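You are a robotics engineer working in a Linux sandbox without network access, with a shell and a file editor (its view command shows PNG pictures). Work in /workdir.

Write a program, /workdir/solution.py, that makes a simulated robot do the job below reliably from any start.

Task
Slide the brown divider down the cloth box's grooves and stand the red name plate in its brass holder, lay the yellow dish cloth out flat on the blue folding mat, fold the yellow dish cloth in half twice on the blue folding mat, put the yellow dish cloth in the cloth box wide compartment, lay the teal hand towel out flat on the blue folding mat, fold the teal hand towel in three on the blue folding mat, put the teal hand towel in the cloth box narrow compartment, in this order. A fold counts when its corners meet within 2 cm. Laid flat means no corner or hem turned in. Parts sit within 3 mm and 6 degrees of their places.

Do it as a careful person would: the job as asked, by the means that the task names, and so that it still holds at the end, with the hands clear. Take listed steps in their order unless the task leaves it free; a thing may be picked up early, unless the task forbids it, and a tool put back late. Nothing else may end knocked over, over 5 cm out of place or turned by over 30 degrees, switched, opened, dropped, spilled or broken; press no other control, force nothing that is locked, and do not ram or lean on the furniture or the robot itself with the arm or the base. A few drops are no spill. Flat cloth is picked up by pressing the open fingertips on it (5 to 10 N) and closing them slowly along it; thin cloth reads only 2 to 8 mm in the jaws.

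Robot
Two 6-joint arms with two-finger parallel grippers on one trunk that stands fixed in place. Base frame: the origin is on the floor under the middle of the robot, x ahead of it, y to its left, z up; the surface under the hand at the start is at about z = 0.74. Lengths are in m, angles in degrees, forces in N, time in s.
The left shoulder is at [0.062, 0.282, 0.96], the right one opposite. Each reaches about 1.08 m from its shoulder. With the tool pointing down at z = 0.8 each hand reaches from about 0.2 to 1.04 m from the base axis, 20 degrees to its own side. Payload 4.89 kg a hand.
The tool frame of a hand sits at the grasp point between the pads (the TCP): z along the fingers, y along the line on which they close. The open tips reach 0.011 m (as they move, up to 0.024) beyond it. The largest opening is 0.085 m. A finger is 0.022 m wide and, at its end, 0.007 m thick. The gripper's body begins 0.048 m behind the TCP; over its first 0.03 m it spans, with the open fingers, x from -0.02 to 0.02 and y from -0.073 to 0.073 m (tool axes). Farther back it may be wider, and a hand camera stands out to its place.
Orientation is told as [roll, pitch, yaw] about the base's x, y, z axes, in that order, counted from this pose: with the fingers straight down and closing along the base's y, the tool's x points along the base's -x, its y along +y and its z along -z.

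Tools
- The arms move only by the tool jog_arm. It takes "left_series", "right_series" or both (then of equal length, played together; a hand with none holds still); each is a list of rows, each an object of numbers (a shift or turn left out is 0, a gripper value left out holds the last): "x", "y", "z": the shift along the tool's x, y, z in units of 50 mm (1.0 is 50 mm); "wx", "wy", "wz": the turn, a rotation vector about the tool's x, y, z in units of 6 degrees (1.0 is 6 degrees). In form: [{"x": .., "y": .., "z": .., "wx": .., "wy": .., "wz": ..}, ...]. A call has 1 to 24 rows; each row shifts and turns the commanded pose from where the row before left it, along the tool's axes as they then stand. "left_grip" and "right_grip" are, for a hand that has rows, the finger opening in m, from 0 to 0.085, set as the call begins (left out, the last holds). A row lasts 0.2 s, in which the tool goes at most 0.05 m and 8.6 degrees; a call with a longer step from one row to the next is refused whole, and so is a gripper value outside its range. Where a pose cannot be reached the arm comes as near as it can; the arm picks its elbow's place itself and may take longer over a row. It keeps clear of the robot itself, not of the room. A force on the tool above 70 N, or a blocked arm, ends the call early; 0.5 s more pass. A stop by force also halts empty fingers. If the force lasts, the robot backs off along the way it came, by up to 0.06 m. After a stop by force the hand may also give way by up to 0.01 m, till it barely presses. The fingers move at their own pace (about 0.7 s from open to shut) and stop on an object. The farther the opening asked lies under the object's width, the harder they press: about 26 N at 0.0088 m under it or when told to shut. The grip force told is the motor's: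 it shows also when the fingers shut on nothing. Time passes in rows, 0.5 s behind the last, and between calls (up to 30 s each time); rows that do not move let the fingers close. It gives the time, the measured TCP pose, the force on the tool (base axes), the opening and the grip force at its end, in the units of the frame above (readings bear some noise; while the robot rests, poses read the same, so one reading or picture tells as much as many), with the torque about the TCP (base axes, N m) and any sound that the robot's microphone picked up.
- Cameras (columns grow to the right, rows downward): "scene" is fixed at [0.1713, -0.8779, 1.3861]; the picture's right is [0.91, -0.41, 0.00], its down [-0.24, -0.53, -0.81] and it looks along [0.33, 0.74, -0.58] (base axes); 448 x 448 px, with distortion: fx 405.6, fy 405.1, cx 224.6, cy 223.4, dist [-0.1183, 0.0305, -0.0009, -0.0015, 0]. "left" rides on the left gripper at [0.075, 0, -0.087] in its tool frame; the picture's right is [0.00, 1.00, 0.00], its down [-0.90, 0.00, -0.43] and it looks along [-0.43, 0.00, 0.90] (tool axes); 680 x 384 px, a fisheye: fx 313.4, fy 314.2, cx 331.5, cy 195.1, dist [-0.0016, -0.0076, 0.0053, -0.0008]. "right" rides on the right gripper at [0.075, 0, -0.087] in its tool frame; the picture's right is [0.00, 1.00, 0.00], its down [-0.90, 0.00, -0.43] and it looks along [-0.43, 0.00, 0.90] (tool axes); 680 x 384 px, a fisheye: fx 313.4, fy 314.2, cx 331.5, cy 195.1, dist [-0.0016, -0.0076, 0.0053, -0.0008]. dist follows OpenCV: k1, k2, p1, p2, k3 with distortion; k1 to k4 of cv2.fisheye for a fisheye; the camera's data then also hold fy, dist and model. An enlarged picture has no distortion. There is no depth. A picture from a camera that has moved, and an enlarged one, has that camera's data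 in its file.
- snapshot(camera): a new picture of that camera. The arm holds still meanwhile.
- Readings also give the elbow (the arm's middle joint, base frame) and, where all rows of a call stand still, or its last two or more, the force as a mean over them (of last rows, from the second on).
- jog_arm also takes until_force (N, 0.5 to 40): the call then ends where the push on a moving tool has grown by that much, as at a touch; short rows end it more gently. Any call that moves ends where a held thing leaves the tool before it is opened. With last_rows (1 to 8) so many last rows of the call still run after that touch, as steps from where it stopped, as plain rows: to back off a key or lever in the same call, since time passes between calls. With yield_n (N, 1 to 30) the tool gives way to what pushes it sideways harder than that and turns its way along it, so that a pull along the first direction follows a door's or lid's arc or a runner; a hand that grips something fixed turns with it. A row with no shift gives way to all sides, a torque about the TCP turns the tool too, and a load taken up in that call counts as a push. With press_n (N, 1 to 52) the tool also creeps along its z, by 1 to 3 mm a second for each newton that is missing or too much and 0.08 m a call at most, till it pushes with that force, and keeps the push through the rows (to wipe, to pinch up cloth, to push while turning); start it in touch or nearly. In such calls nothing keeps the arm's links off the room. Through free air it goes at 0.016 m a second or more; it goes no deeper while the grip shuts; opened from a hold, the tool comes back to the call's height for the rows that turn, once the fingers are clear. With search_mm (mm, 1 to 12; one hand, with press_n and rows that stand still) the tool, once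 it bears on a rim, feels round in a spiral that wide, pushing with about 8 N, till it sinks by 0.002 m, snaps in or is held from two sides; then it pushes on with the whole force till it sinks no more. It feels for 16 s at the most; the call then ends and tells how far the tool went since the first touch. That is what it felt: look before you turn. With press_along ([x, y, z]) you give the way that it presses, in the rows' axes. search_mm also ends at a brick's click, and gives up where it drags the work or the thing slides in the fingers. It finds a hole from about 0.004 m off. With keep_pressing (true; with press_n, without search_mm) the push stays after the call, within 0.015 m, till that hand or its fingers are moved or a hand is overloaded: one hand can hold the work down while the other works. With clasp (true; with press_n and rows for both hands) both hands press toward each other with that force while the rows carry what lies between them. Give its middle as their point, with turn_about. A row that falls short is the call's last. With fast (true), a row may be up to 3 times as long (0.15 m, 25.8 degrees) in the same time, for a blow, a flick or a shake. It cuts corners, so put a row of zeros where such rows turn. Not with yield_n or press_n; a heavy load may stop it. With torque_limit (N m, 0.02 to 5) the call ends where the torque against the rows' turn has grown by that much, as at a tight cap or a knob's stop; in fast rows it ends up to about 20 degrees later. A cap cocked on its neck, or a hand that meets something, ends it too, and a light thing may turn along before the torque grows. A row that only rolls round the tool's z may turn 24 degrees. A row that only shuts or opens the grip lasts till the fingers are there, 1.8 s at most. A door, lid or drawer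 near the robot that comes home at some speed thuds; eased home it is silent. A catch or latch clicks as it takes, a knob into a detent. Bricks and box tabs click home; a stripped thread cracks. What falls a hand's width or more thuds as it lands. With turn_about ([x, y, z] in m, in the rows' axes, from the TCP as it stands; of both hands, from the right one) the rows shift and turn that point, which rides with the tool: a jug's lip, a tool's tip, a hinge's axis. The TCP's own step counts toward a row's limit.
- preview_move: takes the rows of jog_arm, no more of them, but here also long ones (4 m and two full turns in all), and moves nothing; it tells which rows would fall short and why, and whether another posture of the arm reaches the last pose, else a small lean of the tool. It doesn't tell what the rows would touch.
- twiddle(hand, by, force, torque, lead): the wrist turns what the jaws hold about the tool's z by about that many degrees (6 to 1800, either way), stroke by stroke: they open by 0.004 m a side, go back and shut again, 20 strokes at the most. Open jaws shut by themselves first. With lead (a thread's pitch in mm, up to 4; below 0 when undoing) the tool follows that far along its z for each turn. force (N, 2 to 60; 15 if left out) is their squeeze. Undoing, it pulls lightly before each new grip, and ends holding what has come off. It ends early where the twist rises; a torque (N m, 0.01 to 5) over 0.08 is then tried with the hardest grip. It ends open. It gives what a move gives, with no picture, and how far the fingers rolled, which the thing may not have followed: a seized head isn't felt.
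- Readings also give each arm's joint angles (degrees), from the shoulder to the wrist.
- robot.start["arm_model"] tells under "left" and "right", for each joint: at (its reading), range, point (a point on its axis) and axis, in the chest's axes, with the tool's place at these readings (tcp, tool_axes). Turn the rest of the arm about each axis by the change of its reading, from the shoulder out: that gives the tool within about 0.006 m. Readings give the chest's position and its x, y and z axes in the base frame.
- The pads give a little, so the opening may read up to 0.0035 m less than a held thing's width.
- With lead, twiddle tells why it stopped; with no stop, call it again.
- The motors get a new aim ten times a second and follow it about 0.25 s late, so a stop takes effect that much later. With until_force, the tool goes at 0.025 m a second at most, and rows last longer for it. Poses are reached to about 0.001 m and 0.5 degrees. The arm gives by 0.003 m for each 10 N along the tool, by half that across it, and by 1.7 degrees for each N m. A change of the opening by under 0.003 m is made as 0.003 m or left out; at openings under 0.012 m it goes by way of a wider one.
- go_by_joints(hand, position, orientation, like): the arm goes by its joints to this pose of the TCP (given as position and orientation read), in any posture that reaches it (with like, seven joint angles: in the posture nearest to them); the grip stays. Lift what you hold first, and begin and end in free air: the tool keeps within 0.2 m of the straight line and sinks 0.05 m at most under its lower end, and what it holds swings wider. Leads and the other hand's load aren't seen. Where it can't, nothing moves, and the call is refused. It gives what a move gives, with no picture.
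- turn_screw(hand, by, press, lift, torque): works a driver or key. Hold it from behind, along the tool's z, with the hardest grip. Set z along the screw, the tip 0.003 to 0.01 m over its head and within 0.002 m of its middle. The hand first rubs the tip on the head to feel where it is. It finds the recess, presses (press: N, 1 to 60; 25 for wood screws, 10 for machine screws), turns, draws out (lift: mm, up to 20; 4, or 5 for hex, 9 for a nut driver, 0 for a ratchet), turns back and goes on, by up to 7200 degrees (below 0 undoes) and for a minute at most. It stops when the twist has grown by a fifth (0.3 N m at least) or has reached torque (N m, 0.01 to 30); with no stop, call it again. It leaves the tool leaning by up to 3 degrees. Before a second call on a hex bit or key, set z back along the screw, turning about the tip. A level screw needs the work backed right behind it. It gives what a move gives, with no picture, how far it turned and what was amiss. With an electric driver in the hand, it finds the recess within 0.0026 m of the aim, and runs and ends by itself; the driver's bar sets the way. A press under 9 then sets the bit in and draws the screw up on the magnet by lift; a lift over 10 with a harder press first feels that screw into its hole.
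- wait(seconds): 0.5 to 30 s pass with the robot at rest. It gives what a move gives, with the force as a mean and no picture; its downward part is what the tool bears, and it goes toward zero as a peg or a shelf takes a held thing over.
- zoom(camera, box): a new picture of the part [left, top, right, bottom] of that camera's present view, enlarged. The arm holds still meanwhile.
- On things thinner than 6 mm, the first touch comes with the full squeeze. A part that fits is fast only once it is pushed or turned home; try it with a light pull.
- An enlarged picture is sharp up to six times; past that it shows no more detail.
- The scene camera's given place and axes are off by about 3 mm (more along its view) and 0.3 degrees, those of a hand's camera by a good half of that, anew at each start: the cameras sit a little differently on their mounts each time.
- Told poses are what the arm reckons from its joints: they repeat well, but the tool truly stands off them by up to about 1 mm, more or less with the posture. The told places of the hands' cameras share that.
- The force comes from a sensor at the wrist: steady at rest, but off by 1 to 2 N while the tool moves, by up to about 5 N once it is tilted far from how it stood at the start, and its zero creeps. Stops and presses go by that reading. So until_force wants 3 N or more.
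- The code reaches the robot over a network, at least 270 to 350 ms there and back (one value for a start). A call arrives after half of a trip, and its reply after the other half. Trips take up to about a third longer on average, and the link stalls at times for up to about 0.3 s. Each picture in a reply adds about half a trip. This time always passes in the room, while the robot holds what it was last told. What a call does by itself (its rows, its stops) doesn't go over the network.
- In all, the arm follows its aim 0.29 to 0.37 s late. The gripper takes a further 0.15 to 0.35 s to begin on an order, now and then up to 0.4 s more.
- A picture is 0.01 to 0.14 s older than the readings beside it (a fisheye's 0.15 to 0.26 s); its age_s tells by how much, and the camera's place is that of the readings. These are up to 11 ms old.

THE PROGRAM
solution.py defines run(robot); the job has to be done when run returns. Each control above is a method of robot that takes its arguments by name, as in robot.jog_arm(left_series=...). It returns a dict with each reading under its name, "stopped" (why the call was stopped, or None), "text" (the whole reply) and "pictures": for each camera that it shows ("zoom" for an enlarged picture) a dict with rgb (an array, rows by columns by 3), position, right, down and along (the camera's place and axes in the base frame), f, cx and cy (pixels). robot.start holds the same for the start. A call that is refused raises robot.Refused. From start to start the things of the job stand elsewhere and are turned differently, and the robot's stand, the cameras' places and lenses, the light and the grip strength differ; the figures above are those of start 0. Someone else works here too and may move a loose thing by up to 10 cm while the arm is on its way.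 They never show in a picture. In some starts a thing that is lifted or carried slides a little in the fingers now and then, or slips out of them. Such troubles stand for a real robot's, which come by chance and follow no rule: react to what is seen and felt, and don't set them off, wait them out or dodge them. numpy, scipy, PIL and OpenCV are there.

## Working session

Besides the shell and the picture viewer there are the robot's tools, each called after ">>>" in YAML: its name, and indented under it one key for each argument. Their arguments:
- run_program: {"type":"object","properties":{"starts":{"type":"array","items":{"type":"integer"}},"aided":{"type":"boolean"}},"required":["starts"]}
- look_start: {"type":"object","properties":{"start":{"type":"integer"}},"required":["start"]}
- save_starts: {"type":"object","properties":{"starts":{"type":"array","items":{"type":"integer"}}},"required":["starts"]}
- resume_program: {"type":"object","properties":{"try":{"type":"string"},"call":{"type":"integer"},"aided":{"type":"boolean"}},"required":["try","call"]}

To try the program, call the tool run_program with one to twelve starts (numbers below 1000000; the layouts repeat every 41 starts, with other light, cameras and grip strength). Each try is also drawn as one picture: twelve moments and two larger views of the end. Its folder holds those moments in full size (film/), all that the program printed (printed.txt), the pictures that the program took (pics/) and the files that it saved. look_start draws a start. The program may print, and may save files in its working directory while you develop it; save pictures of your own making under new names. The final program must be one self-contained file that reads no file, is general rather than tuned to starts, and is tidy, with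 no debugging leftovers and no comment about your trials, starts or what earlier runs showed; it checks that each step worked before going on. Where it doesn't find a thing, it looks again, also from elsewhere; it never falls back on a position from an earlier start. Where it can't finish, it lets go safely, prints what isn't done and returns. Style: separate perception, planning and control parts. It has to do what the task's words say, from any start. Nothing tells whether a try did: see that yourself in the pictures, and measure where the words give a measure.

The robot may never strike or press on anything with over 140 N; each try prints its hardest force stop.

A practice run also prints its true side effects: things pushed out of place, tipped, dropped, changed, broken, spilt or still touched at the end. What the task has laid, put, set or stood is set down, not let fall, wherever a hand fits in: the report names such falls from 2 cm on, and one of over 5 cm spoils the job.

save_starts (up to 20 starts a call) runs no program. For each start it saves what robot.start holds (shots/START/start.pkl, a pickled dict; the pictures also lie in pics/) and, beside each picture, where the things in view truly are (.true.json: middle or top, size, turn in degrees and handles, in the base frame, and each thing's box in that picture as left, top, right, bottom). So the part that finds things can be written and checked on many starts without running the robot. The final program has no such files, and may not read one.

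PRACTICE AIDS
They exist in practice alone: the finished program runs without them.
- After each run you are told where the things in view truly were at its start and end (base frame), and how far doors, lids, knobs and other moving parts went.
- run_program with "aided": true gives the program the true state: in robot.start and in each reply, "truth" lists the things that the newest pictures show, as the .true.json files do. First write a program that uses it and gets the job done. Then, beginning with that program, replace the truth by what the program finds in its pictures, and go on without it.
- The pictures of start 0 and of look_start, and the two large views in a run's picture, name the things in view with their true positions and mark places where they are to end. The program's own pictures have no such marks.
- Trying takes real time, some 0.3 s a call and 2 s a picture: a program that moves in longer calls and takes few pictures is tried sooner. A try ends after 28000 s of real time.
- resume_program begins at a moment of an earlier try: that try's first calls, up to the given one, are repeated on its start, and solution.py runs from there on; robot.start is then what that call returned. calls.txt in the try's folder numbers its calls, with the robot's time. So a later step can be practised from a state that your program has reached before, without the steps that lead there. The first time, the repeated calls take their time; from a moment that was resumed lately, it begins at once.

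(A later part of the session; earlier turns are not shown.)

View /tmp/m.png

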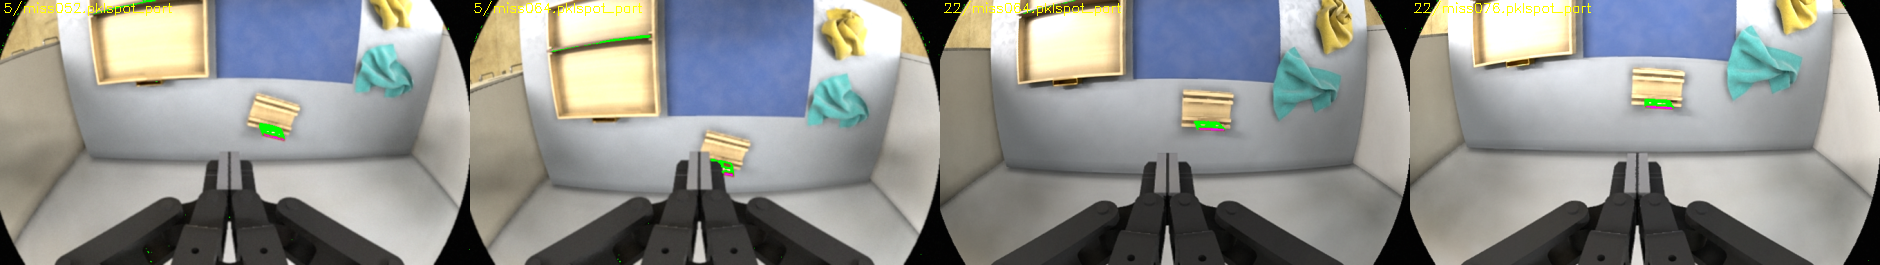

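```bash
cd /workdir && wc -l src/* && cat src/00_head.py src/10_camera.py src/11_edges.py src/12_mat.py
```

```text
  155 src/00_head.py
  121 src/10_camera.py
   57 src/11_edges.py
   53 src/12_mat.py
   95 src/13_parts.py
  213 src/16_cloth.py
  214 src/20_plan_arm.py
   55 src/22_plan_parts.py
  287 src/26_plan_cloth.py
  137 src/30_control.py
   67 src/31_part_hands.py
  100 src/32_cloth_hands.py
   67 src/40_bench.py
   36 src/41_job_parts.py
  113 src/42_job_cloth.py
 1770 total
"""Fit the cloth box with its divider and name plate, then flatten, fold and stow two cloths.

Parts: geometry, perception (pictures -> things), planning (things -> poses),
control (poses -> robot calls) and the job, which looks, acts and checks.
Lengths are in metres, angles in degrees, all in the base frame.
"""
from dataclasses import dataclass, field, replace
from itertools import combinations, product

import cv2
import numpy as np
from scipy import ndimage
from scipy.optimize import least_squares, minimize
from scipy.spatial.transform import Rotation

HANDS = ("left", "right")
SIDE = {"left": 1.0, "right": -1.0}
OTHER = {"left": "right", "right": "left"}

TABLE_Z = 0.740
MAT_Z = TABLE_Z + 0.002
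BOX_FLOOR_Z = TABLE_Z + 0.006
TIP_REACH = 0.024                     # shut fingertips beyond the TCP
FINGER_HALF_WIDTH = 0.011
WIDE_OPEN = 0.085
CAMERA_MOUNT = np.array([0.075, 0.0, -0.087])
CAMERA_TILT = 25.5
CAMERA_CLEAR_ROWS = 232               # picture rows that the fingers never cover


class StepFailed(Exception):
    """A step of the job could not be finished."""


# =============================================================================
# Geometry
# =============================================================================

TOOL_DOWN = np.diag([-1.0, 1.0, -1.0])


def unit(v):
    v = np.asarray(v, float)
    return v / max(np.linalg.norm(v), 1e-9)


def distance(a, b):
    return float(np.linalg.norm(np.subtract(a, b)))


def direction(degrees):
    return np.array([np.cos(np.radians(degrees)), np.sin(np.radians(degrees))])


def bearing(v):
    return float(np.degrees(np.arctan2(v[1], v[0])))


def left_of(v):
    return np.array([-v[1], v[0]])


def wrap(angle, around=0.0, period=360.0):
    return (angle - around + period / 2) % period + around - period / 2


def at_height(xy, z):
    xy = np.asarray(xy, float)[..., :2]
    return np.concatenate([xy, np.full(xy.shape[:-1] + (1,), z)], axis=-1)


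def ramp(value, zero, one):
    """0 at `zero`, 1 at `one`, linear in between."""
    return float(np.clip((value - zero) / (one - zero), 0.0, 1.0))


def crossing(first, second):
    """Where two lines, each a point and a direction, meet."""
    normals = np.array([left_of(first[1]), left_of(second[1])])
    return np.linalg.lstsq(normals, [normals[0] @ first[0], normals[1] @ second[0]], rcond=None)[0]


def leaning(lean):
    """The rotation that tips the vertical toward the level vector `lean` (degrees)."""
    return cv2.Rodrigues(np.radians([-lean[1], lean[0], 0.0]))[0]


@dataclass
class Pose:
    """A hand's pose: where its shut fingertips are, where its camera faces, how its wrist leans."""
    tip: np.ndarray
    yaw: float
    lean: np.ndarray = field(default_factory=lambda: np.zeros(2))
    opening: float = 0.0

    @classmethod
    def from_tool(cls, tcp, axes):
        up = -axes[:, 2]
        lean = unit(up[:2]) * np.degrees(np.arccos(np.clip(up[2], -1, 1)))
        upright = leaning(lean).T @ axes @ TOOL_DOWN
        return cls(tcp + TIP_REACH * axes[:, 2], bearing(upright[:, 0]), lean)

    @property
    def axes(self):
        return leaning(self.lean) @ cv2.Rodrigues(np.radians([0.0, 0.0, self.yaw]))[0] @ TOOL_DOWN

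    @property
    def tcp(self):
        return self.tip - TIP_REACH * self.axes[:, 2]

    def shifted(self, xy=(0.0, 0.0), z=0.0):
        return replace(self, tip=self.tip + [xy[0], xy[1], z])

    def at(self, z):
        return replace(self, tip=at_height(self.tip, z))

    def toward(self, other, share):
        return Pose(self.tip + share * (other.tip - self.tip),
                    self.yaw + share * (other.yaw - self.yaw),
                    self.lean + share * (other.lean - self.lean), other.opening)


@dataclass
class Rect:
    """A level rectangle; size[0] runs along `yaw`."""
    centre: np.ndarray
    size: np.ndarray
    yaw: float

    @classmethod
    def around(cls, points):
        """The smallest rectangle round the points, its first axis nearest to the base's x."""
        centre, size, angle = cv2.minAreaRect(np.float32(points))
        yaw = wrap(angle, period=90.0)
        swapped = round((angle - yaw) / 90.0) % 2
        return cls(np.array(centre), np.array(size[::-1] if swapped else size), yaw)

    @property
    def axes(self):
        return np.array([direction(self.yaw), direction(self.yaw + 90.0)])

    def world(self, local):
        return self.centre + np.asarray(local, float) @ self.axes

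    def local(self, world):
        return (np.asarray(world, float)[..., :2] - self.centre) @ self.axes.T

    def corners(self, margin=0.0):
        """Counter-clockwise, from the near right one."""
        return self.world(np.array([[-1, -1], [1, -1], [1, 1], [-1, 1]]) * (self.size / 2 + margin))

    def overhang(self, points):
        """How far each point lies outside (negative: inside)."""
        return np.max(np.abs(self.local(points)) - self.size / 2, axis=-1)


# =============================================================================
# Perception: cameras and colours
# =============================================================================

MAT_CHROMA = np.array([-0.18, 0.35])  # log(R/G), log(B/G) under neutral light


def camera_place(data, mount):
    """A camera's position and axes, set right by how it sits on its mount (mm and tenths of a degree)."""
    axes = np.array([data["right"], data["down"], data["along"]], float)
    return data["position"] + mount[:3] @ axes / 1000.0, cv2.Rodrigues(np.radians(mount[3:]) / 10.0)[0] @ axes


class Picture:
    """A hand camera's picture, with the camera's colour cast and mounting error taken off."""

    def __init__(self, data, cast=(0.0, 0.0), mount=(0.0,) * 6):
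        self.data = data
        self.position, self.axes = camera_place(data, mount)
        self.focal = np.array([data["f"], data.get("fy", data["f"])])
        self.middle = np.array([data["cx"], data["cy"]])
        self.fisheye = data.get("model") == "fisheye"
        gain = np.exp([-cast[0], 0.0, -cast[1]])
        self.rgb = ((np.asarray(data["rgb"]) + 2.0) * gain).astype(np.float32)

    def project(self, points):
        seen = (np.asarray(points, float) - self.position) @ self.axes.T
        if self.fisheye:
            radius = np.hypot(seen[..., 0], seen[..., 1]) + 1e-12
            angle = np.arctan2(radius, seen[..., 2])
            scale = angle * np.polyval([*self.data["dist"][::-1], 1.0], angle ** 2) / radius
        else:
            scale = 1.0 / np.maximum(seen[..., 2], 1e-6)
        return self.middle + self.focal * seen[..., :2] * scale[..., None]

    def sample(self, points):
        """The colours at a 2-D array of points; zero where the picture does not show them."""
        pixels = self.project(points).astype(np.float32)
        return cv2.remap(self.rgb, pixels[..., 0], pixels[..., 1], cv2.INTER_LINEAR)


class Raster:
    """A metric grid on a level plane: rows along x, columns along y."""

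    def __init__(self, points, step, margin=0.0):
        points = np.asarray(points, float)[:, :2]
        self.origin, self.step = points.min(axis=0) - margin, step
        self.shape = tuple(np.ceil((np.ptp(points, axis=0) + 2 * margin) / step).astype(int))
        self.xy = self.origin + step * np.stack(np.indices(self.shape), axis=-1)

    def view(self, picture, z):
        return picture.sample(at_height(self.xy, z))

    def read(self, image, xy):
        cells = (np.asarray(xy, float) - self.origin) / self.step
        return ndimage.map_coordinates(np.float32(image), np.moveaxis(cells, -1, 0), order=1, mode="nearest")

    def disc(self, diameter):
        width = 2 * int(round(diameter / self.step / 2)) + 1
        return cv2.getStructuringElement(cv2.MORPH_ELLIPSE, (width, width))

    def blob(self, mask, thinnest, least_area):
        """The largest patch of the mask that is nowhere too thin, holes filled; or None."""
        mask = cv2.morphologyEx(np.uint8(mask), cv2.MORPH_OPEN, self.disc(thinnest))
        count, labels, stats, _ = cv2.connectedComponentsWithStats(mask)
        areas = stats[1:, cv2.CC_STAT_AREA] * self.step ** 2
        if count < 2 or areas.max() < least_area:
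            return None
        return ndimage.binary_fill_holes(labels == 1 + areas.argmax())

    def outline(self, mask, spacing=0.001):
        """The mask's border, counter-clockwise in even steps."""
        borders, _ = cv2.findContours(np.uint8(mask), cv2.RETR_EXTERNAL, cv2.CHAIN_APPROX_NONE)
        ring = self.origin + self.step * max(borders, key=len)[:, 0, ::-1]
        if cv2.contourArea(np.float32(ring), oriented=True) < 0:
            ring = ring[::-1]
        ring = ndimage.gaussian_filter1d(ring, 1.0, axis=0, mode="wrap")
        ring = np.vstack([ring, ring[:1]])
        run = np.r_[0.0, np.cumsum(np.linalg.norm(np.diff(ring, axis=0), axis=1))]
        marks = np.arange(0.0, run[-1], spacing)
        return np.column_stack([np.interp(marks, run, ring[:, k]) for k in (0, 1)])


def chroma(rgb, blur=1.0):
    """log(R/G) and log(B/G): colour without brightness."""
    logs = np.log((cv2.GaussianBlur(rgb, (0, 0), blur) if blur else rgb) + 0.5)
    return logs[..., 0] - logs[..., 1], logs[..., 2] - logs[..., 1]


def is_blue(red, blue):
    return (blue > 0.18) & (red < -0.03) & (red > -0.45)


def is_wood(red, blue):
    return (blue < -0.13) & (red > 0.04)


def is_brown(red, blue):
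    return (red > 0.2) & (red < 0.62) & (blue < -0.05) & (red > 0.06 - 0.62 * blue)


def is_red(red, blue):
    return red > 0.62 + 0.8 * np.maximum(-blue, 0.0)


def is_yellow(red, blue):
    return (blue < -0.42) & (red < 0.1 - 0.25 * blue)


def is_yellowish(red, blue):
    return (blue < -0.22) & (red < 0.15 - 0.25 * blue)


def is_teal(red, blue):
    return (red < -0.35) & (blue < 0.1)


def is_tealish(red, blue):
    return (red < -0.2 - 0.5 * np.maximum(blue, 0.0)) & (blue < 0.14)

def trace_edge(picture, points, outward, reach, is_inside):
    """Where an edge expected at the points truly runs: the points shifted along `outward`, the unseen left out."""
    offsets = np.linspace(-reach, reach, 41)
    colours = picture.sample(points[:, None] + offsets[:, None] * outward)
    inside = is_inside(*chroma(colours, 0))
    found = []
    for point, profile, flags in zip(points, colours, inside):
        steps = np.flatnonzero(flags[:-1] & ~flags[1:])
        steps = steps[(steps >= 7) & (steps <= 32)]
        if not len(steps) or profile.min() == 0.0:
            continue
        step = steps[np.argmin(np.abs(steps - 19.5))]
        window = profile[step - 7:step + 9]
        inner, outer = window[:3].mean(axis=0), window[-3:].mean(axis=0)
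        if flags[step - 6:step].all() and not flags[step + 2:step + 9].any() and distance(inner, outer) > 12.0:
            share = np.clip((window[3:-3] - outer) @ (inner - outer) / distance(inner, outer) ** 2, 0.0, 1.0)
            found.append(point + np.interp(step - 4.5 + share.sum(), np.arange(41), offsets) * outward)
    return np.reshape(found, (-1, 3))


def trace_rect(picture, rect, z, reach, is_inside):
    """Points on each of the four sides of a level rectangle that lies near `rect`."""
    corners = rect.corners()
    return [trace_edge(picture, at_height(np.linspace(start, end, 60)[3:-3], z),
                       at_height(-left_of(unit(end - start)), 0.0), reach, is_inside)
            for start, end in zip(corners, np.roll(corners, -1, axis=0))]


def side_errors(rect, sides):
    """How far traced points lie outside their sides of the rectangle."""
    return np.concatenate([sign * rect.local(points)[:, axis] - rect.size[axis] / 2
                           for points, (axis, sign) in zip(sides, ((1, -1), (0, 1), (1, 1), (0, -1)))])


def robust_fit(errors, count):
    """The parameters, of the order of millimetres and tenths of a degree, that make the errors small."""
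    return least_squares(lambda p: 1000.0 * errors(p), np.zeros(count), loss="soft_l1", f_scale=0.2).x


def nudged(rect, x, y, turn, growth=0.0):
    return Rect(rect.centre + np.array([x, y]) / 1000.0, rect.size * (1.0 + growth / 300.0), rect.yaw + turn / 10.0)


def fit_top(picture, rect, z, reaches, is_inside):
    """The top of a block, moved from `rect` onto the block's outline in the picture; or None."""
    for reach in reaches:
        facing = side_errors(rect, [picture.position[None]] * 4) > 0.0
        sides = [points[:0] if hidden else points
                 for points, hidden in zip(trace_rect(picture, rect, z, reach, is_inside), facing)]
        if sorted(map(len, sides))[1] < 10:
            return None
        fitted = nudged(rect, *robust_fit(lambda p: np.r_[side_errors(nudged(rect, *p), sides), p[3] / 2000.0], 4))
        rect = replace(fitted, size=rect.size)
    close = np.median(np.abs(side_errors(fitted, sides))) < 0.0008 and distance(fitted.size, rect.size) < 0.008
    return rect if close else None



# =============================================================================
# Perception: the mat
# =============================================================================

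TABLE_AREA = np.array([[0.2, -0.85], [1.15, 0.75]])
MAT_SIZE = np.array([0.35, 0.37])


def spot_mat(picture):
    """The mat as a Rect; or None unless the picture shows all of it."""
    raster = Raster(TABLE_AREA, 0.002)
    blob = raster.blob(is_blue(*chroma(raster.view(picture, MAT_Z))), 0.008, 0.8 * MAT_SIZE.prod())
    if blob is None:
        return None
    mat = Rect.around(raster.xy[blob])
    return replace(mat, size=MAT_SIZE) if distance(mat.size, MAT_SIZE) < 0.02 else None


def table_top(mat):
    """The part of the table round the mat on which things can lie."""
    return Rect(mat.world([0.11, -0.05]), np.array([0.59, 1.2]), mat.yaw)


def mounting_error(pictures, mat):
    """How a camera sits on its mount and where the mat is, such that its edges agree in all the pictures."""
    sights = []
    for picture in pictures:
        rays = [points - picture.position for points in trace_rect(picture, mat, MAT_Z, 0.012, is_blue)]
        sights.append([ray[np.linalg.norm(ray[:, :2], axis=1) < -1.3 * ray[:, 2]] @ picture.axes.T for ray in rays])

    def errors(p):
        found = [p[:6] / 3000.0]
        for picture, sight in zip(pictures, sights):
            eye, axes = camera_place(picture.data, p[:6])
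            rays = [side @ axes for side in sight]
            found.append(side_errors(nudged(mat, *p[6:]), [eye + ray * (MAT_Z - eye[2]) / ray[:, 2:] for ray in rays]))
        return np.concatenate(found)

    best = robust_fit(errors, 9)
    return best[:6], nudged(mat, *best[6:])


def colour_cast(picture, mat):
    """What the camera adds to the chroma, told from the mat's blue."""
    raster = Raster(mat.corners(-0.03), 0.004)
    red, blue = chroma(raster.view(picture, MAT_Z))
    seen = is_blue(red, blue)
    if seen.sum() < 200:
        return np.zeros(2)
    return np.array([np.median(red[seen]), np.median(blue[seen])]) - MAT_CHROMA
```

```bash
cd /workdir && cat src/13_parts.py src/16_cloth.py
```

```text
# =============================================================================
# Perception: the box and its parts
# =============================================================================

BOX_SIZE, BOX_WALL, BOX_RIM_Z = np.array([0.312, 0.296]), 0.006, TABLE_Z + 0.036
PART_THICKNESS = 0.006


@dataclass(frozen=True)
class Part:
    """A board that stands on edge, as high in its rest as in its seat in the box."""
    name: str
    length: float
    height: float
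    colour: object
    seat_offset: float        # ahead of the middle of the box

    @property
    def top(self):
        return BOX_FLOOR_Z + self.height

    def standing(self, centre, yaw):
        return Rect(centre, np.array([PART_THICKNESS, self.length]), yaw)

    def seat(self, box):
        return self.standing(box.world([self.seat_offset, 0.0]), box.yaw)


DIVIDER = Part("brown divider", 0.282, 0.045, is_brown, -0.0335)
NAME_PLATE = Part("red name plate", 0.06, 0.07, is_red, 0.1635)


def compartment(box, wide):
    """The floor of the box on one side of the divider."""
    sign = 1.0 if wide else -1.0
    ends = DIVIDER.seat_offset + sign * PART_THICKNESS / 2, sign * (BOX_SIZE[0] / 2 - BOX_WALL)
    return Rect(box.world([np.mean(ends), 0.0]), np.array([np.ptp(ends), BOX_SIZE[1] - 2 * BOX_WALL]), box.yaw)


def spot_box(picture, mat):
    """The box's rim, roughly; or None."""
    table = table_top(mat)
    raster = Raster(table.corners(), 0.003)
    colours = chroma(raster.view(picture, BOX_RIM_Z))
    coloured = is_wood(*colours) | is_yellow(*colours) | is_tealish(*colours)
    coloured &= mat.overhang(raster.xy) > -0.1
    coloured = ndimage.binary_fill_holes(cv2.morphologyEx(np.uint8(coloured), cv2.MORPH_CLOSE, raster.disc(0.006)))
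    wood = raster.blob(is_wood(*colours) & (colours[1] > -0.42), 0.006, 0.004)
    if wood is None:
        return None
    middle = Rect.around(raster.xy[wood]).centre
    blob = raster.blob(coloured & (np.linalg.norm(raster.xy - middle, axis=-1) < 0.3), 0.09, 0.6 * BOX_SIZE.prod())
    return None if blob is None else replace(Rect.around(raster.xy[blob]), size=BOX_SIZE)


def measure_box(picture, rough):
    return fit_top(picture, rough, BOX_RIM_Z, (0.024, 0.012, 0.006), is_wood)


def box_stayed(picture, box):
    """Whether what shows of the box's rim is where it was measured."""
    errors = side_errors(box, trace_rect(picture, box, BOX_RIM_Z, 0.012, is_wood))
    return np.sum(np.abs(errors) < 0.003) > max(15, 0.6 * len(errors))


def spot_part(part, picture, mat):
    """The top edge of a standing part seen from the robot's side, roughly; or None."""
    raster = Raster(table_top(mat).corners(), 0.001)
    mask = np.uint8(part.colour(*chroma(raster.view(picture, part.top))))
    blob = raster.blob(cv2.morphologyEx(mask, cv2.MORPH_CLOSE, raster.disc(0.002)), 0.004, 0.003 * part.length)
    if blob is None:
        return None
    points = raster.xy[blob]

    def far_strip(yaw):
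        depth = points @ direction(yaw)
        return points[depth > np.percentile(depth, 99.5) - 0.004]

    yaw = max(np.arange(-50.0, 50.0, 0.5), key=lambda yaw: len(far_strip(yaw)))
    frame = part.standing(np.zeros(2), yaw)
    strip = frame.local(far_strip(yaw))
    if abs(np.ptp(strip[:, 1]) - part.length) > 0.014:
        return None
    return part.standing(frame.world((strip.min(axis=0) + strip.max(axis=0)) / 2), yaw)


def measure_part(part, picture, rough):
    return fit_top(picture, rough, part.top, (0.012, 0.006, 0.004), part.colour)


def part_stayed(part, picture, place):
    """Whether what shows of the part's top edge is where it was measured."""
    colours = picture.sample(at_height(place.world(np.linspace([0.0, -0.45], [0.0, 0.45], 40) * part.length), part.top)[None])
    return np.sum(part.colour(*chroma(colours, 0))) > 0.5 * np.sum(colours.min(axis=-1) > 0.0)


# =============================================================================
# Perception: cloth
# =============================================================================

@dataclass(frozen=True)
class Cloth:
    name: str
    side: float
    sure_colour: object
    edge_colour: object


DISH_CLOTH = Cloth("yellow dish cloth", 0.284, is_yellow, is_yellowish)
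HAND_TOWEL = Cloth("teal hand towel", 0.245, is_teal, is_tealish)


def cloth_mask(cloth, raster, image):
    """Where the cloth is in a top view; or None."""
    colours = chroma(image)
    sure = cv2.morphologyEx(np.uint8(cloth.sure_colour(*colours)), cv2.MORPH_CLOSE, raster.disc(0.003))
    core = raster.blob(sure, 0.008, 0.002)
    if core is None:
        return None
    near = cv2.dilate(np.uint8(core), raster.disc(0.014)) > 0
    return raster.blob(core | (near & cloth.edge_colour(*colours)), 0.0015, 0.002)


def weave(image, mask):
    """The cloth's fine pattern at even contrast, zero off the cloth."""
    inside = np.float32(cv2.erode(np.uint8(mask), np.ones((5, 5), np.uint8)))

    def smooth(values, sigma):
        return cv2.GaussianBlur(values * inside, (0, 0), sigma) / (cv2.GaussianBlur(inside, (0, 0), sigma) + 1e-4)

    shade = np.log(image.sum(axis=2) + 10.0)
    detail = smooth(shade, 0.9) - smooth(shade, 3.0)
    return inside * detail / np.sqrt(smooth(detail ** 2, 3.0) + 1e-7)


def height_map(raster, pictures, images, masks, z):
    """The cloth's height over the plane z at each cell of the first view, by a plane sweep."""
    weaves = [weave(image, mask) for image, mask in zip(images, masks)]
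    heights = np.arange(-0.006, 0.062, 0.001)
    eye = pictures[0].position
    agreement = []
    for height in heights:
        total, squares = weaves[0].copy(), weaves[0] ** 2
        for picture, pattern in zip(pictures[1:], weaves[1:]):
            other = picture.position
            shrink, grow = 1 - height / (eye[2] - z), 1 / (1 - height / (other[2] - z))
            corner = other[:2] + (eye[:2] + (raster.origin - eye[:2]) * shrink - other[:2]) * grow
            row, column = (corner - raster.origin) / raster.step
            warp = np.array([[shrink * grow, 0, column], [0, shrink * grow, row]])
            moved = cv2.warpAffine(pattern, warp, raster.shape[::-1], flags=cv2.INTER_CUBIC | cv2.WARP_INVERSE_MAP)
            total += moved
            squares += moved ** 2
        agreement.append(cv2.GaussianBlur(total ** 2 - squares, (0, 0), 0.003 / raster.step))
    best = cv2.medianBlur(np.uint8(np.argmax(agreement, axis=0)), 7)
    return np.where(masks[0], heights[best], 0.0)


@dataclass
class Vertex:
    """A point where the cloth's outline turns outward."""
    index: int                # along the outline
    point: np.ndarray
    legs: tuple               # the outline's directions from it, ahead and back
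    angle: float
    blunt: float              # how far the tip is rounded off
    height: float             # of the cloth just behind it
    bend: float               # how far its legs are from straight

    @property
    def inward(self):
        return unit(self.legs[0] + self.legs[1])

    @property
    def cornerness(self):
        """How much this looks like one of the cloth's own corners, lying free."""
        square = ramp(abs(self.angle - 90.0), 22.0, 8.0) * ramp(self.blunt, 0.004, 0.002)
        return square * (0.35 + 0.65 * ramp(self.height, 0.016, 0.007))


class ClothShape:
    """A cloth as it lies: outline, heights and the vertices of the outline."""

    def __init__(self, raster, mask, heights, eye, z):
        self.raster, self.mask, self.heights = raster, mask, heights
        self.seen = raster.outline(mask)
        ahead = np.roll(self.seen, -4, axis=0) - np.roll(self.seen, 4, axis=0)
        self.inward = left_of(ahead.T).T / np.linalg.norm(ahead, axis=1, keepdims=True).clip(1e-9)
        rim = raster.read(heights, self.seen + 0.005 * self.inward)
        self.rim = ndimage.median_filter(rim, 11, mode="wrap")
        parallax = 1 - ndimage.gaussian_filter1d(self.rim.clip(0), 4, mode="wrap") / (eye[2] - z)
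        self.outline = eye[:2] + (self.seen - eye[:2]) * parallax[:, None]
        self.area = cv2.contourArea(np.float32(self.outline))
        self.centre = raster.xy[mask].mean(axis=0)
        self.bounds = Rect.around(self.outline)
        self.turn = self._turning(10)
        peaks = (self.turn == ndimage.maximum_filter1d(self.turn, 25, mode="wrap")) & (self.turn > 28.0)
        self.vertices = [self._vertex(index) for index in np.flatnonzero(peaks)]

    def _turning(self, span):
        """Degrees by which the outline turns at each point, outward vertices positive."""
        before = self.seen - np.roll(self.seen, span, axis=0)
        after = np.roll(self.seen, -span, axis=0) - self.seen
        return np.degrees(np.arctan2(np.sum(left_of(before.T).T * after, axis=1), np.sum(before * after, axis=1)))

    def _vertex(self, index):
        legs, bend = [], 0.0
        for way in (1, -1):
            points = self.seen.take(index + way * np.arange(4, 24), axis=0, mode="wrap")
            middle = points.mean(axis=0)
            along = unit(points[10:].mean(axis=0) - points[:10].mean(axis=0))
            bend = max(bend, np.abs((points - middle) @ left_of(along)).max())
            legs.append((middle, along))
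        (_, ahead), (_, back) = legs
        apex = crossing(*legs)
        behind = self.mask & (np.linalg.norm(self.raster.xy - self.seen[index], axis=-1) < 0.03)
        return Vertex(index, self.outline[index], (ahead, back), abs(wrap(bearing(back) - bearing(ahead))),
                      float(np.linalg.norm(self.seen - apex, axis=1).min()),
                      float(np.percentile(self.heights[behind], 70)), bend)

    def edge_end(self, vertex, way):
        """Steps from a vertex to where the outline next kinks, in or out."""
        turn = self.turn.take(vertex.index + way * np.arange(len(self.seen) // 2), mode="wrap")
        kinks = np.flatnonzero((turn[15:] > 28.0) | (turn[15:] < -22.0)) + 15
        if not len(kinks):
            return len(turn)
        return int(kinks[0] + np.argmax(np.sign(turn[kinks[0]]) * turn[kinks[0]:kinks[0] + 14]))


class Sheet:
    """The four straight sides that best fit an outline. Side k runs from corner k to corner k + 1."""

    def __init__(self, outline):
        self.outline = outline
        bounds = Rect.around(outline)
        self.corners = bounds.corners()
        for _ in range(2):
            lines = [self._line(side, 0.4 * bounds.size.min()) for side in range(4)]
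            self.corners = np.array([crossing(lines[k - 1], lines[k]) for k in range(4)])
        self.centre = self.corners.mean(axis=0)
        self.lengths = np.linalg.norm(np.roll(self.corners, -1, axis=0) - self.corners, axis=1)

    def ends(self, side):
        return self.corners[side % 4], self.corners[(side + 1) % 4]

    def inward(self, side):
        start, end = self.ends(side)
        return left_of(unit(end - start))

    def side_facing(self, way):
        return min(range(4), key=lambda side: self.inward(side) @ way)

    def _line(self, side, band):
        start, end = self.ends(side)
        share = (self.outline - start) @ (end - start) / max(distance(start, end) ** 2, 1e-9)
        points = self.outline[(np.abs(share - 0.5) < 0.42) & ((self.outline - start) @ self.inward(side) < band)]
        if len(points) < 5:
            return start, end - start
        line = cv2.fitLine(np.float32(1000 * points), cv2.DIST_HUBER, 0, 0.01, 0.001).ravel()
        return line[2:] / 1000.0, line[:2]

    def full_square(self, side):
        """The corners of the square of that size which holds the outline and runs along most of it."""
        def misfit(square):
            outside = square.overhang(self.outline[::4])
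            return np.mean(np.log1p((outside / 0.0015) ** 2) + outside.clip(0) / 0.001)

        squares = [Rect(self.corners[k] + side / 2 * np.sign((self.centre - self.corners[k]) @ axes.T) @ axes,
                        np.array([side, side]), bearing(axes[0]))
                   for k in range(4) for axes in (np.array([self.inward(j), left_of(self.inward(j))]) for j in (k - 1, k))]
        best = min(squares, key=misfit)
        x, y, yaw = minimize(lambda p: misfit(Rect(best.centre + p[:2] / 200, best.size, best.yaw + p[2])), np.zeros(3),
                             method="Powell").x
        return Rect(best.centre + np.array([x, y]) / 200, best.size, best.yaw + yaw).corners()

    def missing(self, points):
        """How far each point lies outside the cloth."""
        border = np.float32(self.outline)
        return np.array([-cv2.pointPolygonTest(border, tuple(map(float, point)), True) for point in points])

    @property
    def corner_dents(self):
        return self.missing(self.corners)

    @property
    def side_dents(self):
        return np.array([self.missing(np.linspace(*self.ends(side), 31)[3:-3]).max() for side in range(4)])


def measure_cloth(cloth, pictures, region, z):
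    """The ClothShape in a region seen from several places; or None if a view lacks it."""
    coarse = Raster(region, 0.002)
    found = cloth_mask(cloth, coarse, coarse.view(pictures[0], z))
    if found is None:
        return None
    raster = Raster(coarse.xy[found], 0.0007, margin=0.025)
    images = [raster.view(picture, z) for picture in pictures]
    masks = [cloth_mask(cloth, raster, image) for image in images]
    if any(mask is None for mask in masks):
        return None
    return ClothShape(raster, masks[0], height_map(raster, pictures, images, masks, z), pictures[0].position, z)


def spot_cloth(cloth, picture, mat):
    """The rough outline of a cloth anywhere on the table; or None."""
    raster = Raster(mat.world([[-mat.size[0] / 2 - 0.01, -0.6], [0.42, 0.58]]), 0.002)
    mask = cloth_mask(cloth, raster, raster.view(picture, MAT_Z + 0.005))
    return None if mask is None else raster.outline(mask, 0.005)
```

```bash
cd /workdir && cat src/20_plan_arm.py src/22_plan_parts.py
```

```text
# =============================================================================
# Planning: reach, clearance and viewpoints
# =============================================================================

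ARM_BASE = {"left": np.array([0.06, 0.42, 0.96]), "right": np.array([0.06, -0.42, 0.96])}
UPPER_ARM, FOREARM = 0.425, 0.392
WRIST_ACROSS, WRIST_AHEAD, WRIST_TO_TCP = 0.127, 0.100, 0.242
WRIST_RANGE, MOST_FIRST_LEAN = 168.0, 19.0
HAND_CLEARANCE, ROOM_CLEARANCE = 0.022, 0.003


def arm_plane(hand, pose):
    """The bearing of the arm's plane, and the distance and height of the forearm's end in it."""
    fingers = pose.axes[:, 2]
    wrist = pose.tip - (TIP_REACH + WRIST_TO_TCP) * fingers - ARM_BASE[hand]
    span = max(np.hypot(wrist[0], wrist[1]), 1.01 * WRIST_ACROSS)
    azimuth = bearing(wrist) + SIDE[hand] * np.degrees(np.arcsin(WRIST_ACROSS / span))
    ahead = unit([-fingers[2], fingers[:2] @ direction(azimuth)])
    return azimuth, np.array([np.sqrt(span ** 2 - WRIST_ACROSS ** 2), wrist[2]]) - WRIST_AHEAD * ahead


def spare_reach(hand, pose):
    """How much farther the arm could stretch at this pose."""
    return UPPER_ARM + FOREARM - np.linalg.norm(arm_plane(hand, pose)[1])


def sideways(pose, way):
    """The part of a level vector along which the hand can lean with both fingertips staying level."""
    return direction(pose.yaw) * np.clip(2.0 * direction(pose.yaw) @ way, -1.0, 1.0)


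def within_reach(hand, pose, spare=0.015, level=False):
    """The pose, leaning toward the shoulder as far as the arm needs."""
    home = unit((ARM_BASE[hand] - pose.tip)[:2])
    home = sideways(pose, home) if level else home
    for _ in range(50):
        if spare_reach(hand, pose) >= spare:
            break
        pose = replace(pose, lean=pose.lean + home)
    return pose


@dataclass
class Obstacle:
    footprint: Rect
    top: float


def hand_spheres(hand, pose):
    """Centres and radii of spheres that cover the fingers, gripper, camera, wrist and forearm."""
    half = pose.opening / 2
    parts = [(0, 0, z, 0.041) for z in (-0.095, -0.135, -0.175, -0.22, -0.262)] + [(0.081, 0, -0.1, 0.03)]
    for side in (1, -1):
        parts += [(0, side * (half + 0.002), 0.015, 0.009), (0, side * (half + 0.004), -0.004, 0.012),
                  (0, side * (half + 0.02), -0.027, 0.016), (0, side * (0.046 + 0.2 * half), -0.061, 0.019)]
    parts = np.array(parts)
    azimuth, end = arm_plane(hand, pose)
    length = np.linalg.norm(end)
    along = (length ** 2 + UPPER_ARM ** 2 - FOREARM ** 2) / (2 * length)
    elbow = along * unit(end) + np.sqrt(max(UPPER_ARM ** 2 - along ** 2, 0.0)) * left_of(unit(end))
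    elbow, end = (ARM_BASE[hand] + at_height(point[0] * direction(azimuth), point[1]) for point in (elbow, end))
    bend = end + at_height(WRIST_ACROSS * direction(azimuth - 90.0 * SIDE[hand]), 0.0)
    wrist = pose.tcp - WRIST_TO_TCP * pose.axes[:, 2]
    links = np.vstack([(wrist + bend) / 2, np.linspace(1.15 * bend - 0.15 * end, end, 3), np.linspace(end, elbow, 6)[1:]])
    return (np.vstack([pose.tcp + parts[:, :3] @ pose.axes.T, links]),
            np.r_[parts[:, 3], np.full(len(links) - 1, 0.043), 0.06])


def hand_gap(poses):
    """The free space between the two hands."""
    if len(poses) < 2:
        return np.inf
    (first, first_radii), (second, second_radii) = (hand_spheres(h, p) for h, p in poses.items())
    return np.min(np.linalg.norm(first[:, None] - second, axis=2) - first_radii[:, None] - second_radii)


def room_gap(hand, pose, obstacles):
    """The free space between a hand and the nearest obstacle."""
    centres, radii = hand_spheres(hand, pose)
    gap = np.inf
    for obstacle in obstacles:
        outside = np.column_stack([np.abs(obstacle.footprint.local(centres)) - obstacle.footprint.size / 2,
                                   centres[:, 2] - obstacle.top])
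        gap = min(gap, np.min(np.linalg.norm(outside.clip(0), axis=1) - radii))
    return gap


def ways_to_follow(hand, track, obstacles):
    """The track as the hand can follow it: with the camera on either side, where that is possible."""
    track = [within_reach(hand, pose, spare=0.008, level=k < 2) for k, pose in enumerate(track)]
    azimuths = [arm_plane(hand, pose)[0] for pose in track]
    if any(spare_reach(hand, pose) < 0.0 for pose in track):
        return []
    ways = [[replace(pose, yaw=pose.yaw + turn) for pose in track] for turn in np.arange(-540.0, 541.0, 180.0)]
    return [way for way in ways
            if all(abs(pose.yaw - azimuth) < WRIST_RANGE for pose, azimuth in zip(way, azimuths))
            and all(room_gap(hand, pose, obstacles) >= ROOM_CLEARANCE for pose in way)]


def assign_hands(tracks, parking, obstacles):
    """Give each of one or two tracks of poses a hand, the wrists leaning apart as far as they must.

    Returns the waypoints, each {hand: Pose} in the tracks' order; or None if the hands have no room.
    """
    apart = [unit((first.tip - last.tip)[:2]) for first, last in zip(tracks[0], tracks[-1])]
    options = []
    for hands in (HANDS, HANDS[::-1]):
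        if any(SIDE[hands[0]] * way[1] < -0.35 for way in apart):
            continue
        for lean in (0.0, 6.0, 12.0, 18.0) if len(tracks) == 2 else (0.0,):
            ways = [ways_to_follow(hand, [replace(p, lean=p.lean + lean * sideways(p, sign * a))
                                          for p, a in zip(track, apart)], obstacles)
                    for hand, track, sign in zip(hands, tracks, (1, -1))]
            for choice in product(*ways):
                path = [dict(zip(hands, poses)) for poses in zip(*choice)]
                gap = min(hand_gap({**parking, **poses}) for poses in path)
                tilts = [[distance(p.lean, q.lean) for p, q in zip(way, track)] for way, track in zip(choice, tracks)]
                turn = sum(abs(way[0].yaw) for way in choice)
                if gap >= HAND_CLEARANCE and max(tilt[0] for tilt in tilts) <= MOST_FIRST_LEAN:
                    options.append((sum(3 * tilt[0] + max(tilt) for tilt in tilts) - 100 * min(gap, 0.06) - gap + turn / 200, path))
            if options and options[-1][0] < 4 * lean:
                break
    return min(options, key=lambda option: option[0])[1] if options else None


def route(starts, goals, clear, obstacles):
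    """Waypoints from starts to goals, the fingertips above `clear` and the hands apart on the way."""
    def raised(poses, aside=(0.0, 0.0)):
        poses = {hand: pose.at(max(pose.tip[2], clear)) for hand, pose in poses.items()}
        for hand, way in zip(HANDS, aside):
            if way:
                poses[hand] = replace(poses[hand].shifted((0.0, SIDE[hand] * way)), lean=np.zeros(2))
        return {hand: within_reach(hand, pose, spare=0.004) for hand, pose in poses.items()}

    def margin(poses):
        return min(hand_gap(poses) - HAND_CLEARANCE, *(room_gap(h, p, obstacles) - 0.01 for h, p in poses.items()))

    enough = min(0.005, margin(raised(starts)) - 0.003, margin(raised(goals)) - 0.003)
    options = []
    for aside in ((0.0, 0.0), (0.04, 0.04), (0.0, 0.12), (0.09, 0.09), (0.0, 0.24), (0.15, 0.15), (-0.06, 0.1)):
        stages = [raised(starts), raised(starts, aside), raised(goals, aside), raised(goals)]
        least = min(margin({hand: first[hand].toward(second[hand], share) for hand in HANDS})
                    for first, second, count in zip(stages, stages[1:], (3, 12, 3))
                    for share in np.linspace(0, 1, count))
        options.append((least, stages + [goals]))
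        if least >= enough:
            break
    return max(options, key=lambda option: option[0])[1]


def viewpoint(eye, target, yaw=0.0):
    """The pose that puts the camera at `eye`, the target's row amid those clear of the fingers."""
    ahead = direction(yaw)
    sight = np.degrees(np.arctan2((target - eye)[:2] @ ahead, eye[2] - target[2]))
    pose = Pose(np.zeros(3), yaw, ahead * (CAMERA_TILT - 14.5 - sight))
    return replace(pose, tip=eye + pose.axes @ ([0.0, 0.0, TIP_REACH] - CAMERA_MOUNT))


def reachable_eye(hand, eye, target, back=None):
    """The camera's place, drawn back toward the shoulder (or along `back`) as far as the arm needs."""
    back = at_height(unit((ARM_BASE[hand] - eye)[:2] if back is None else back), 0.0)
    for _ in range(60):
        if spare_reach(hand, viewpoint(eye, target)) >= 0.015:
            break
        eye = eye + 0.01 * back
    return eye


def overhead_viewpoint(hand, target, height):
    return viewpoint(reachable_eye(hand, target + [-0.02, 0.0, height], target), target)


def stereo_viewpoints(hand, region, z):
    """Three camera places over a region, not in one line, as near to overhead as the arm reaches."""
    target = at_height((region.min(axis=0) + region.max(axis=0)) / 2, z)
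    height = float(np.clip(1.32 * np.ptp(region[:, 0]), 0.27, 0.54))
    eye = reachable_eye(hand, target + [0.0, 0.0, height], target)
    offsets = 0.2 * height * np.array([[0, 0, 0], [-0.3, SIDE[hand], 0], [-1, 0.1 * SIDE[hand], 0]])
    return [viewpoint(eye + offset, target) for offset in offsets]


def nearer_hand(xy):
    return "left" if xy[1] > 0.0 else "right"


def lookouts(likely):
    """Hands and poses from which to search the table, beginning over the likely place."""
    for xy in (likely, (0.62, 0.1), (0.62, -0.2), (0.6, 0.3), (0.6, -0.45), (0.48, 0.02), (0.75, -0.05)):
        yield nearer_hand(xy), overhead_viewpoint(nearer_hand(xy), at_height(xy, TABLE_Z), 0.52)


def calibration_poses(mat):
    """Both hands over the mat's sides, their cameras facing three ways in turn."""
    return [{hand: Pose(at_height(mat.world([-0.06, 0.17 * SIDE[hand]]), TABLE_Z + 0.21), yaw) for hand in HANDS}
            for yaw in (-90.0, 0.0, 90.0)]


def room_obstacles(mat):
    """The wall behind the table and the cupboard to its left."""
    return [Obstacle(Rect(mat.world(centre), np.array(size), 0.0), 2.0)
            for centre, size in (((0.6, 0.0), (0.4, 3.0)), ((0.3, 0.835), (0.8, 0.6)))]


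def box_obstacles(box):
    walls = [Rect(box.world(way * (box.size - BOX_WALL) / 2), np.where(way, BOX_WALL, box.size), box.yaw)
             for way in np.array([[1, 0], [-1, 0], [0, 1], [0, -1]])]
    return ([Obstacle(wall, BOX_RIM_Z) for wall in walls]
            + [Obstacle(part.seat(box), part.top) for part in (DIVIDER, NAME_PLATE)])


def parking_pose(hand, mat):
    return Pose(at_height(mat.world([-0.2, 0.3 * SIDE[hand]]), TABLE_Z + 0.26), 0.0)



# =============================================================================
# Planning: the divider and the name plate
# =============================================================================

FITTING_HAND = "right"
CARRYING_LIFT = 0.075                 # of a part above where it stands; clears the box and the divider


@dataclass
class Grasp:
    """A hold on a part from above: how the hand is turned and leans against it, and the width it takes."""
    part: Part
    turn: float
    lean: float
    width: float
    depth: float

    @property
    def opening(self):
        return self.width + 0.02

    def pose(self, place, lift=0.0):
        yaw = place.yaw + self.turn
        return Pose(at_height(place.centre, self.part.top - self.depth + lift), yaw, self.lean * direction(yaw))


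def plan_grasp(part, places):
    """A long part is held by its faces, a short one by its edges, the hand leaning no more than its reach asks."""
    by_edges = part.length < WIDE_OPEN - 0.02
    for lean in sorted(np.arange(-30.0, 31.0), key=abs):
        grasps = ([Grasp(part, 0.0, lean, part.length, 0.03)] if by_edges
                  else [Grasp(part, turn, lean, PART_THICKNESS, 0.021) for turn in (-90.0, 90.0)])
        for grasp in grasps:
            if all(spare_reach(FITTING_HAND, grasp.pose(place, lift)) > 0.008
                   for place in places for lift in (0.0, CARRYING_LIFT)):
                return grasp
    raise StepFailed(f"the {part.name} or its place is out of reach")


def part_viewpoint(part, place):
    """A view of a part's top edge from a little in front of its face."""
    target = at_height(place.centre, part.top)
    eye = at_height(place.world([-0.08, 0.0]), part.top + 0.24)
    return viewpoint(reachable_eye(FITTING_HAND, eye, target, -place.axes[0]), target)


def pressing_poses(part, place):
    """Shut fingertips on the part's top edge: near both ends of a long part, on the middle of a short one."""
    offsets = (0.0,) if part.length < 0.1 else (-0.3 * part.length, 0.3 * part.length)
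    return [within_reach(FITTING_HAND, Pose(at_height(place.world([0.0, y]), part.top), place.yaw), spare=0.008)
            for y in offsets]
```

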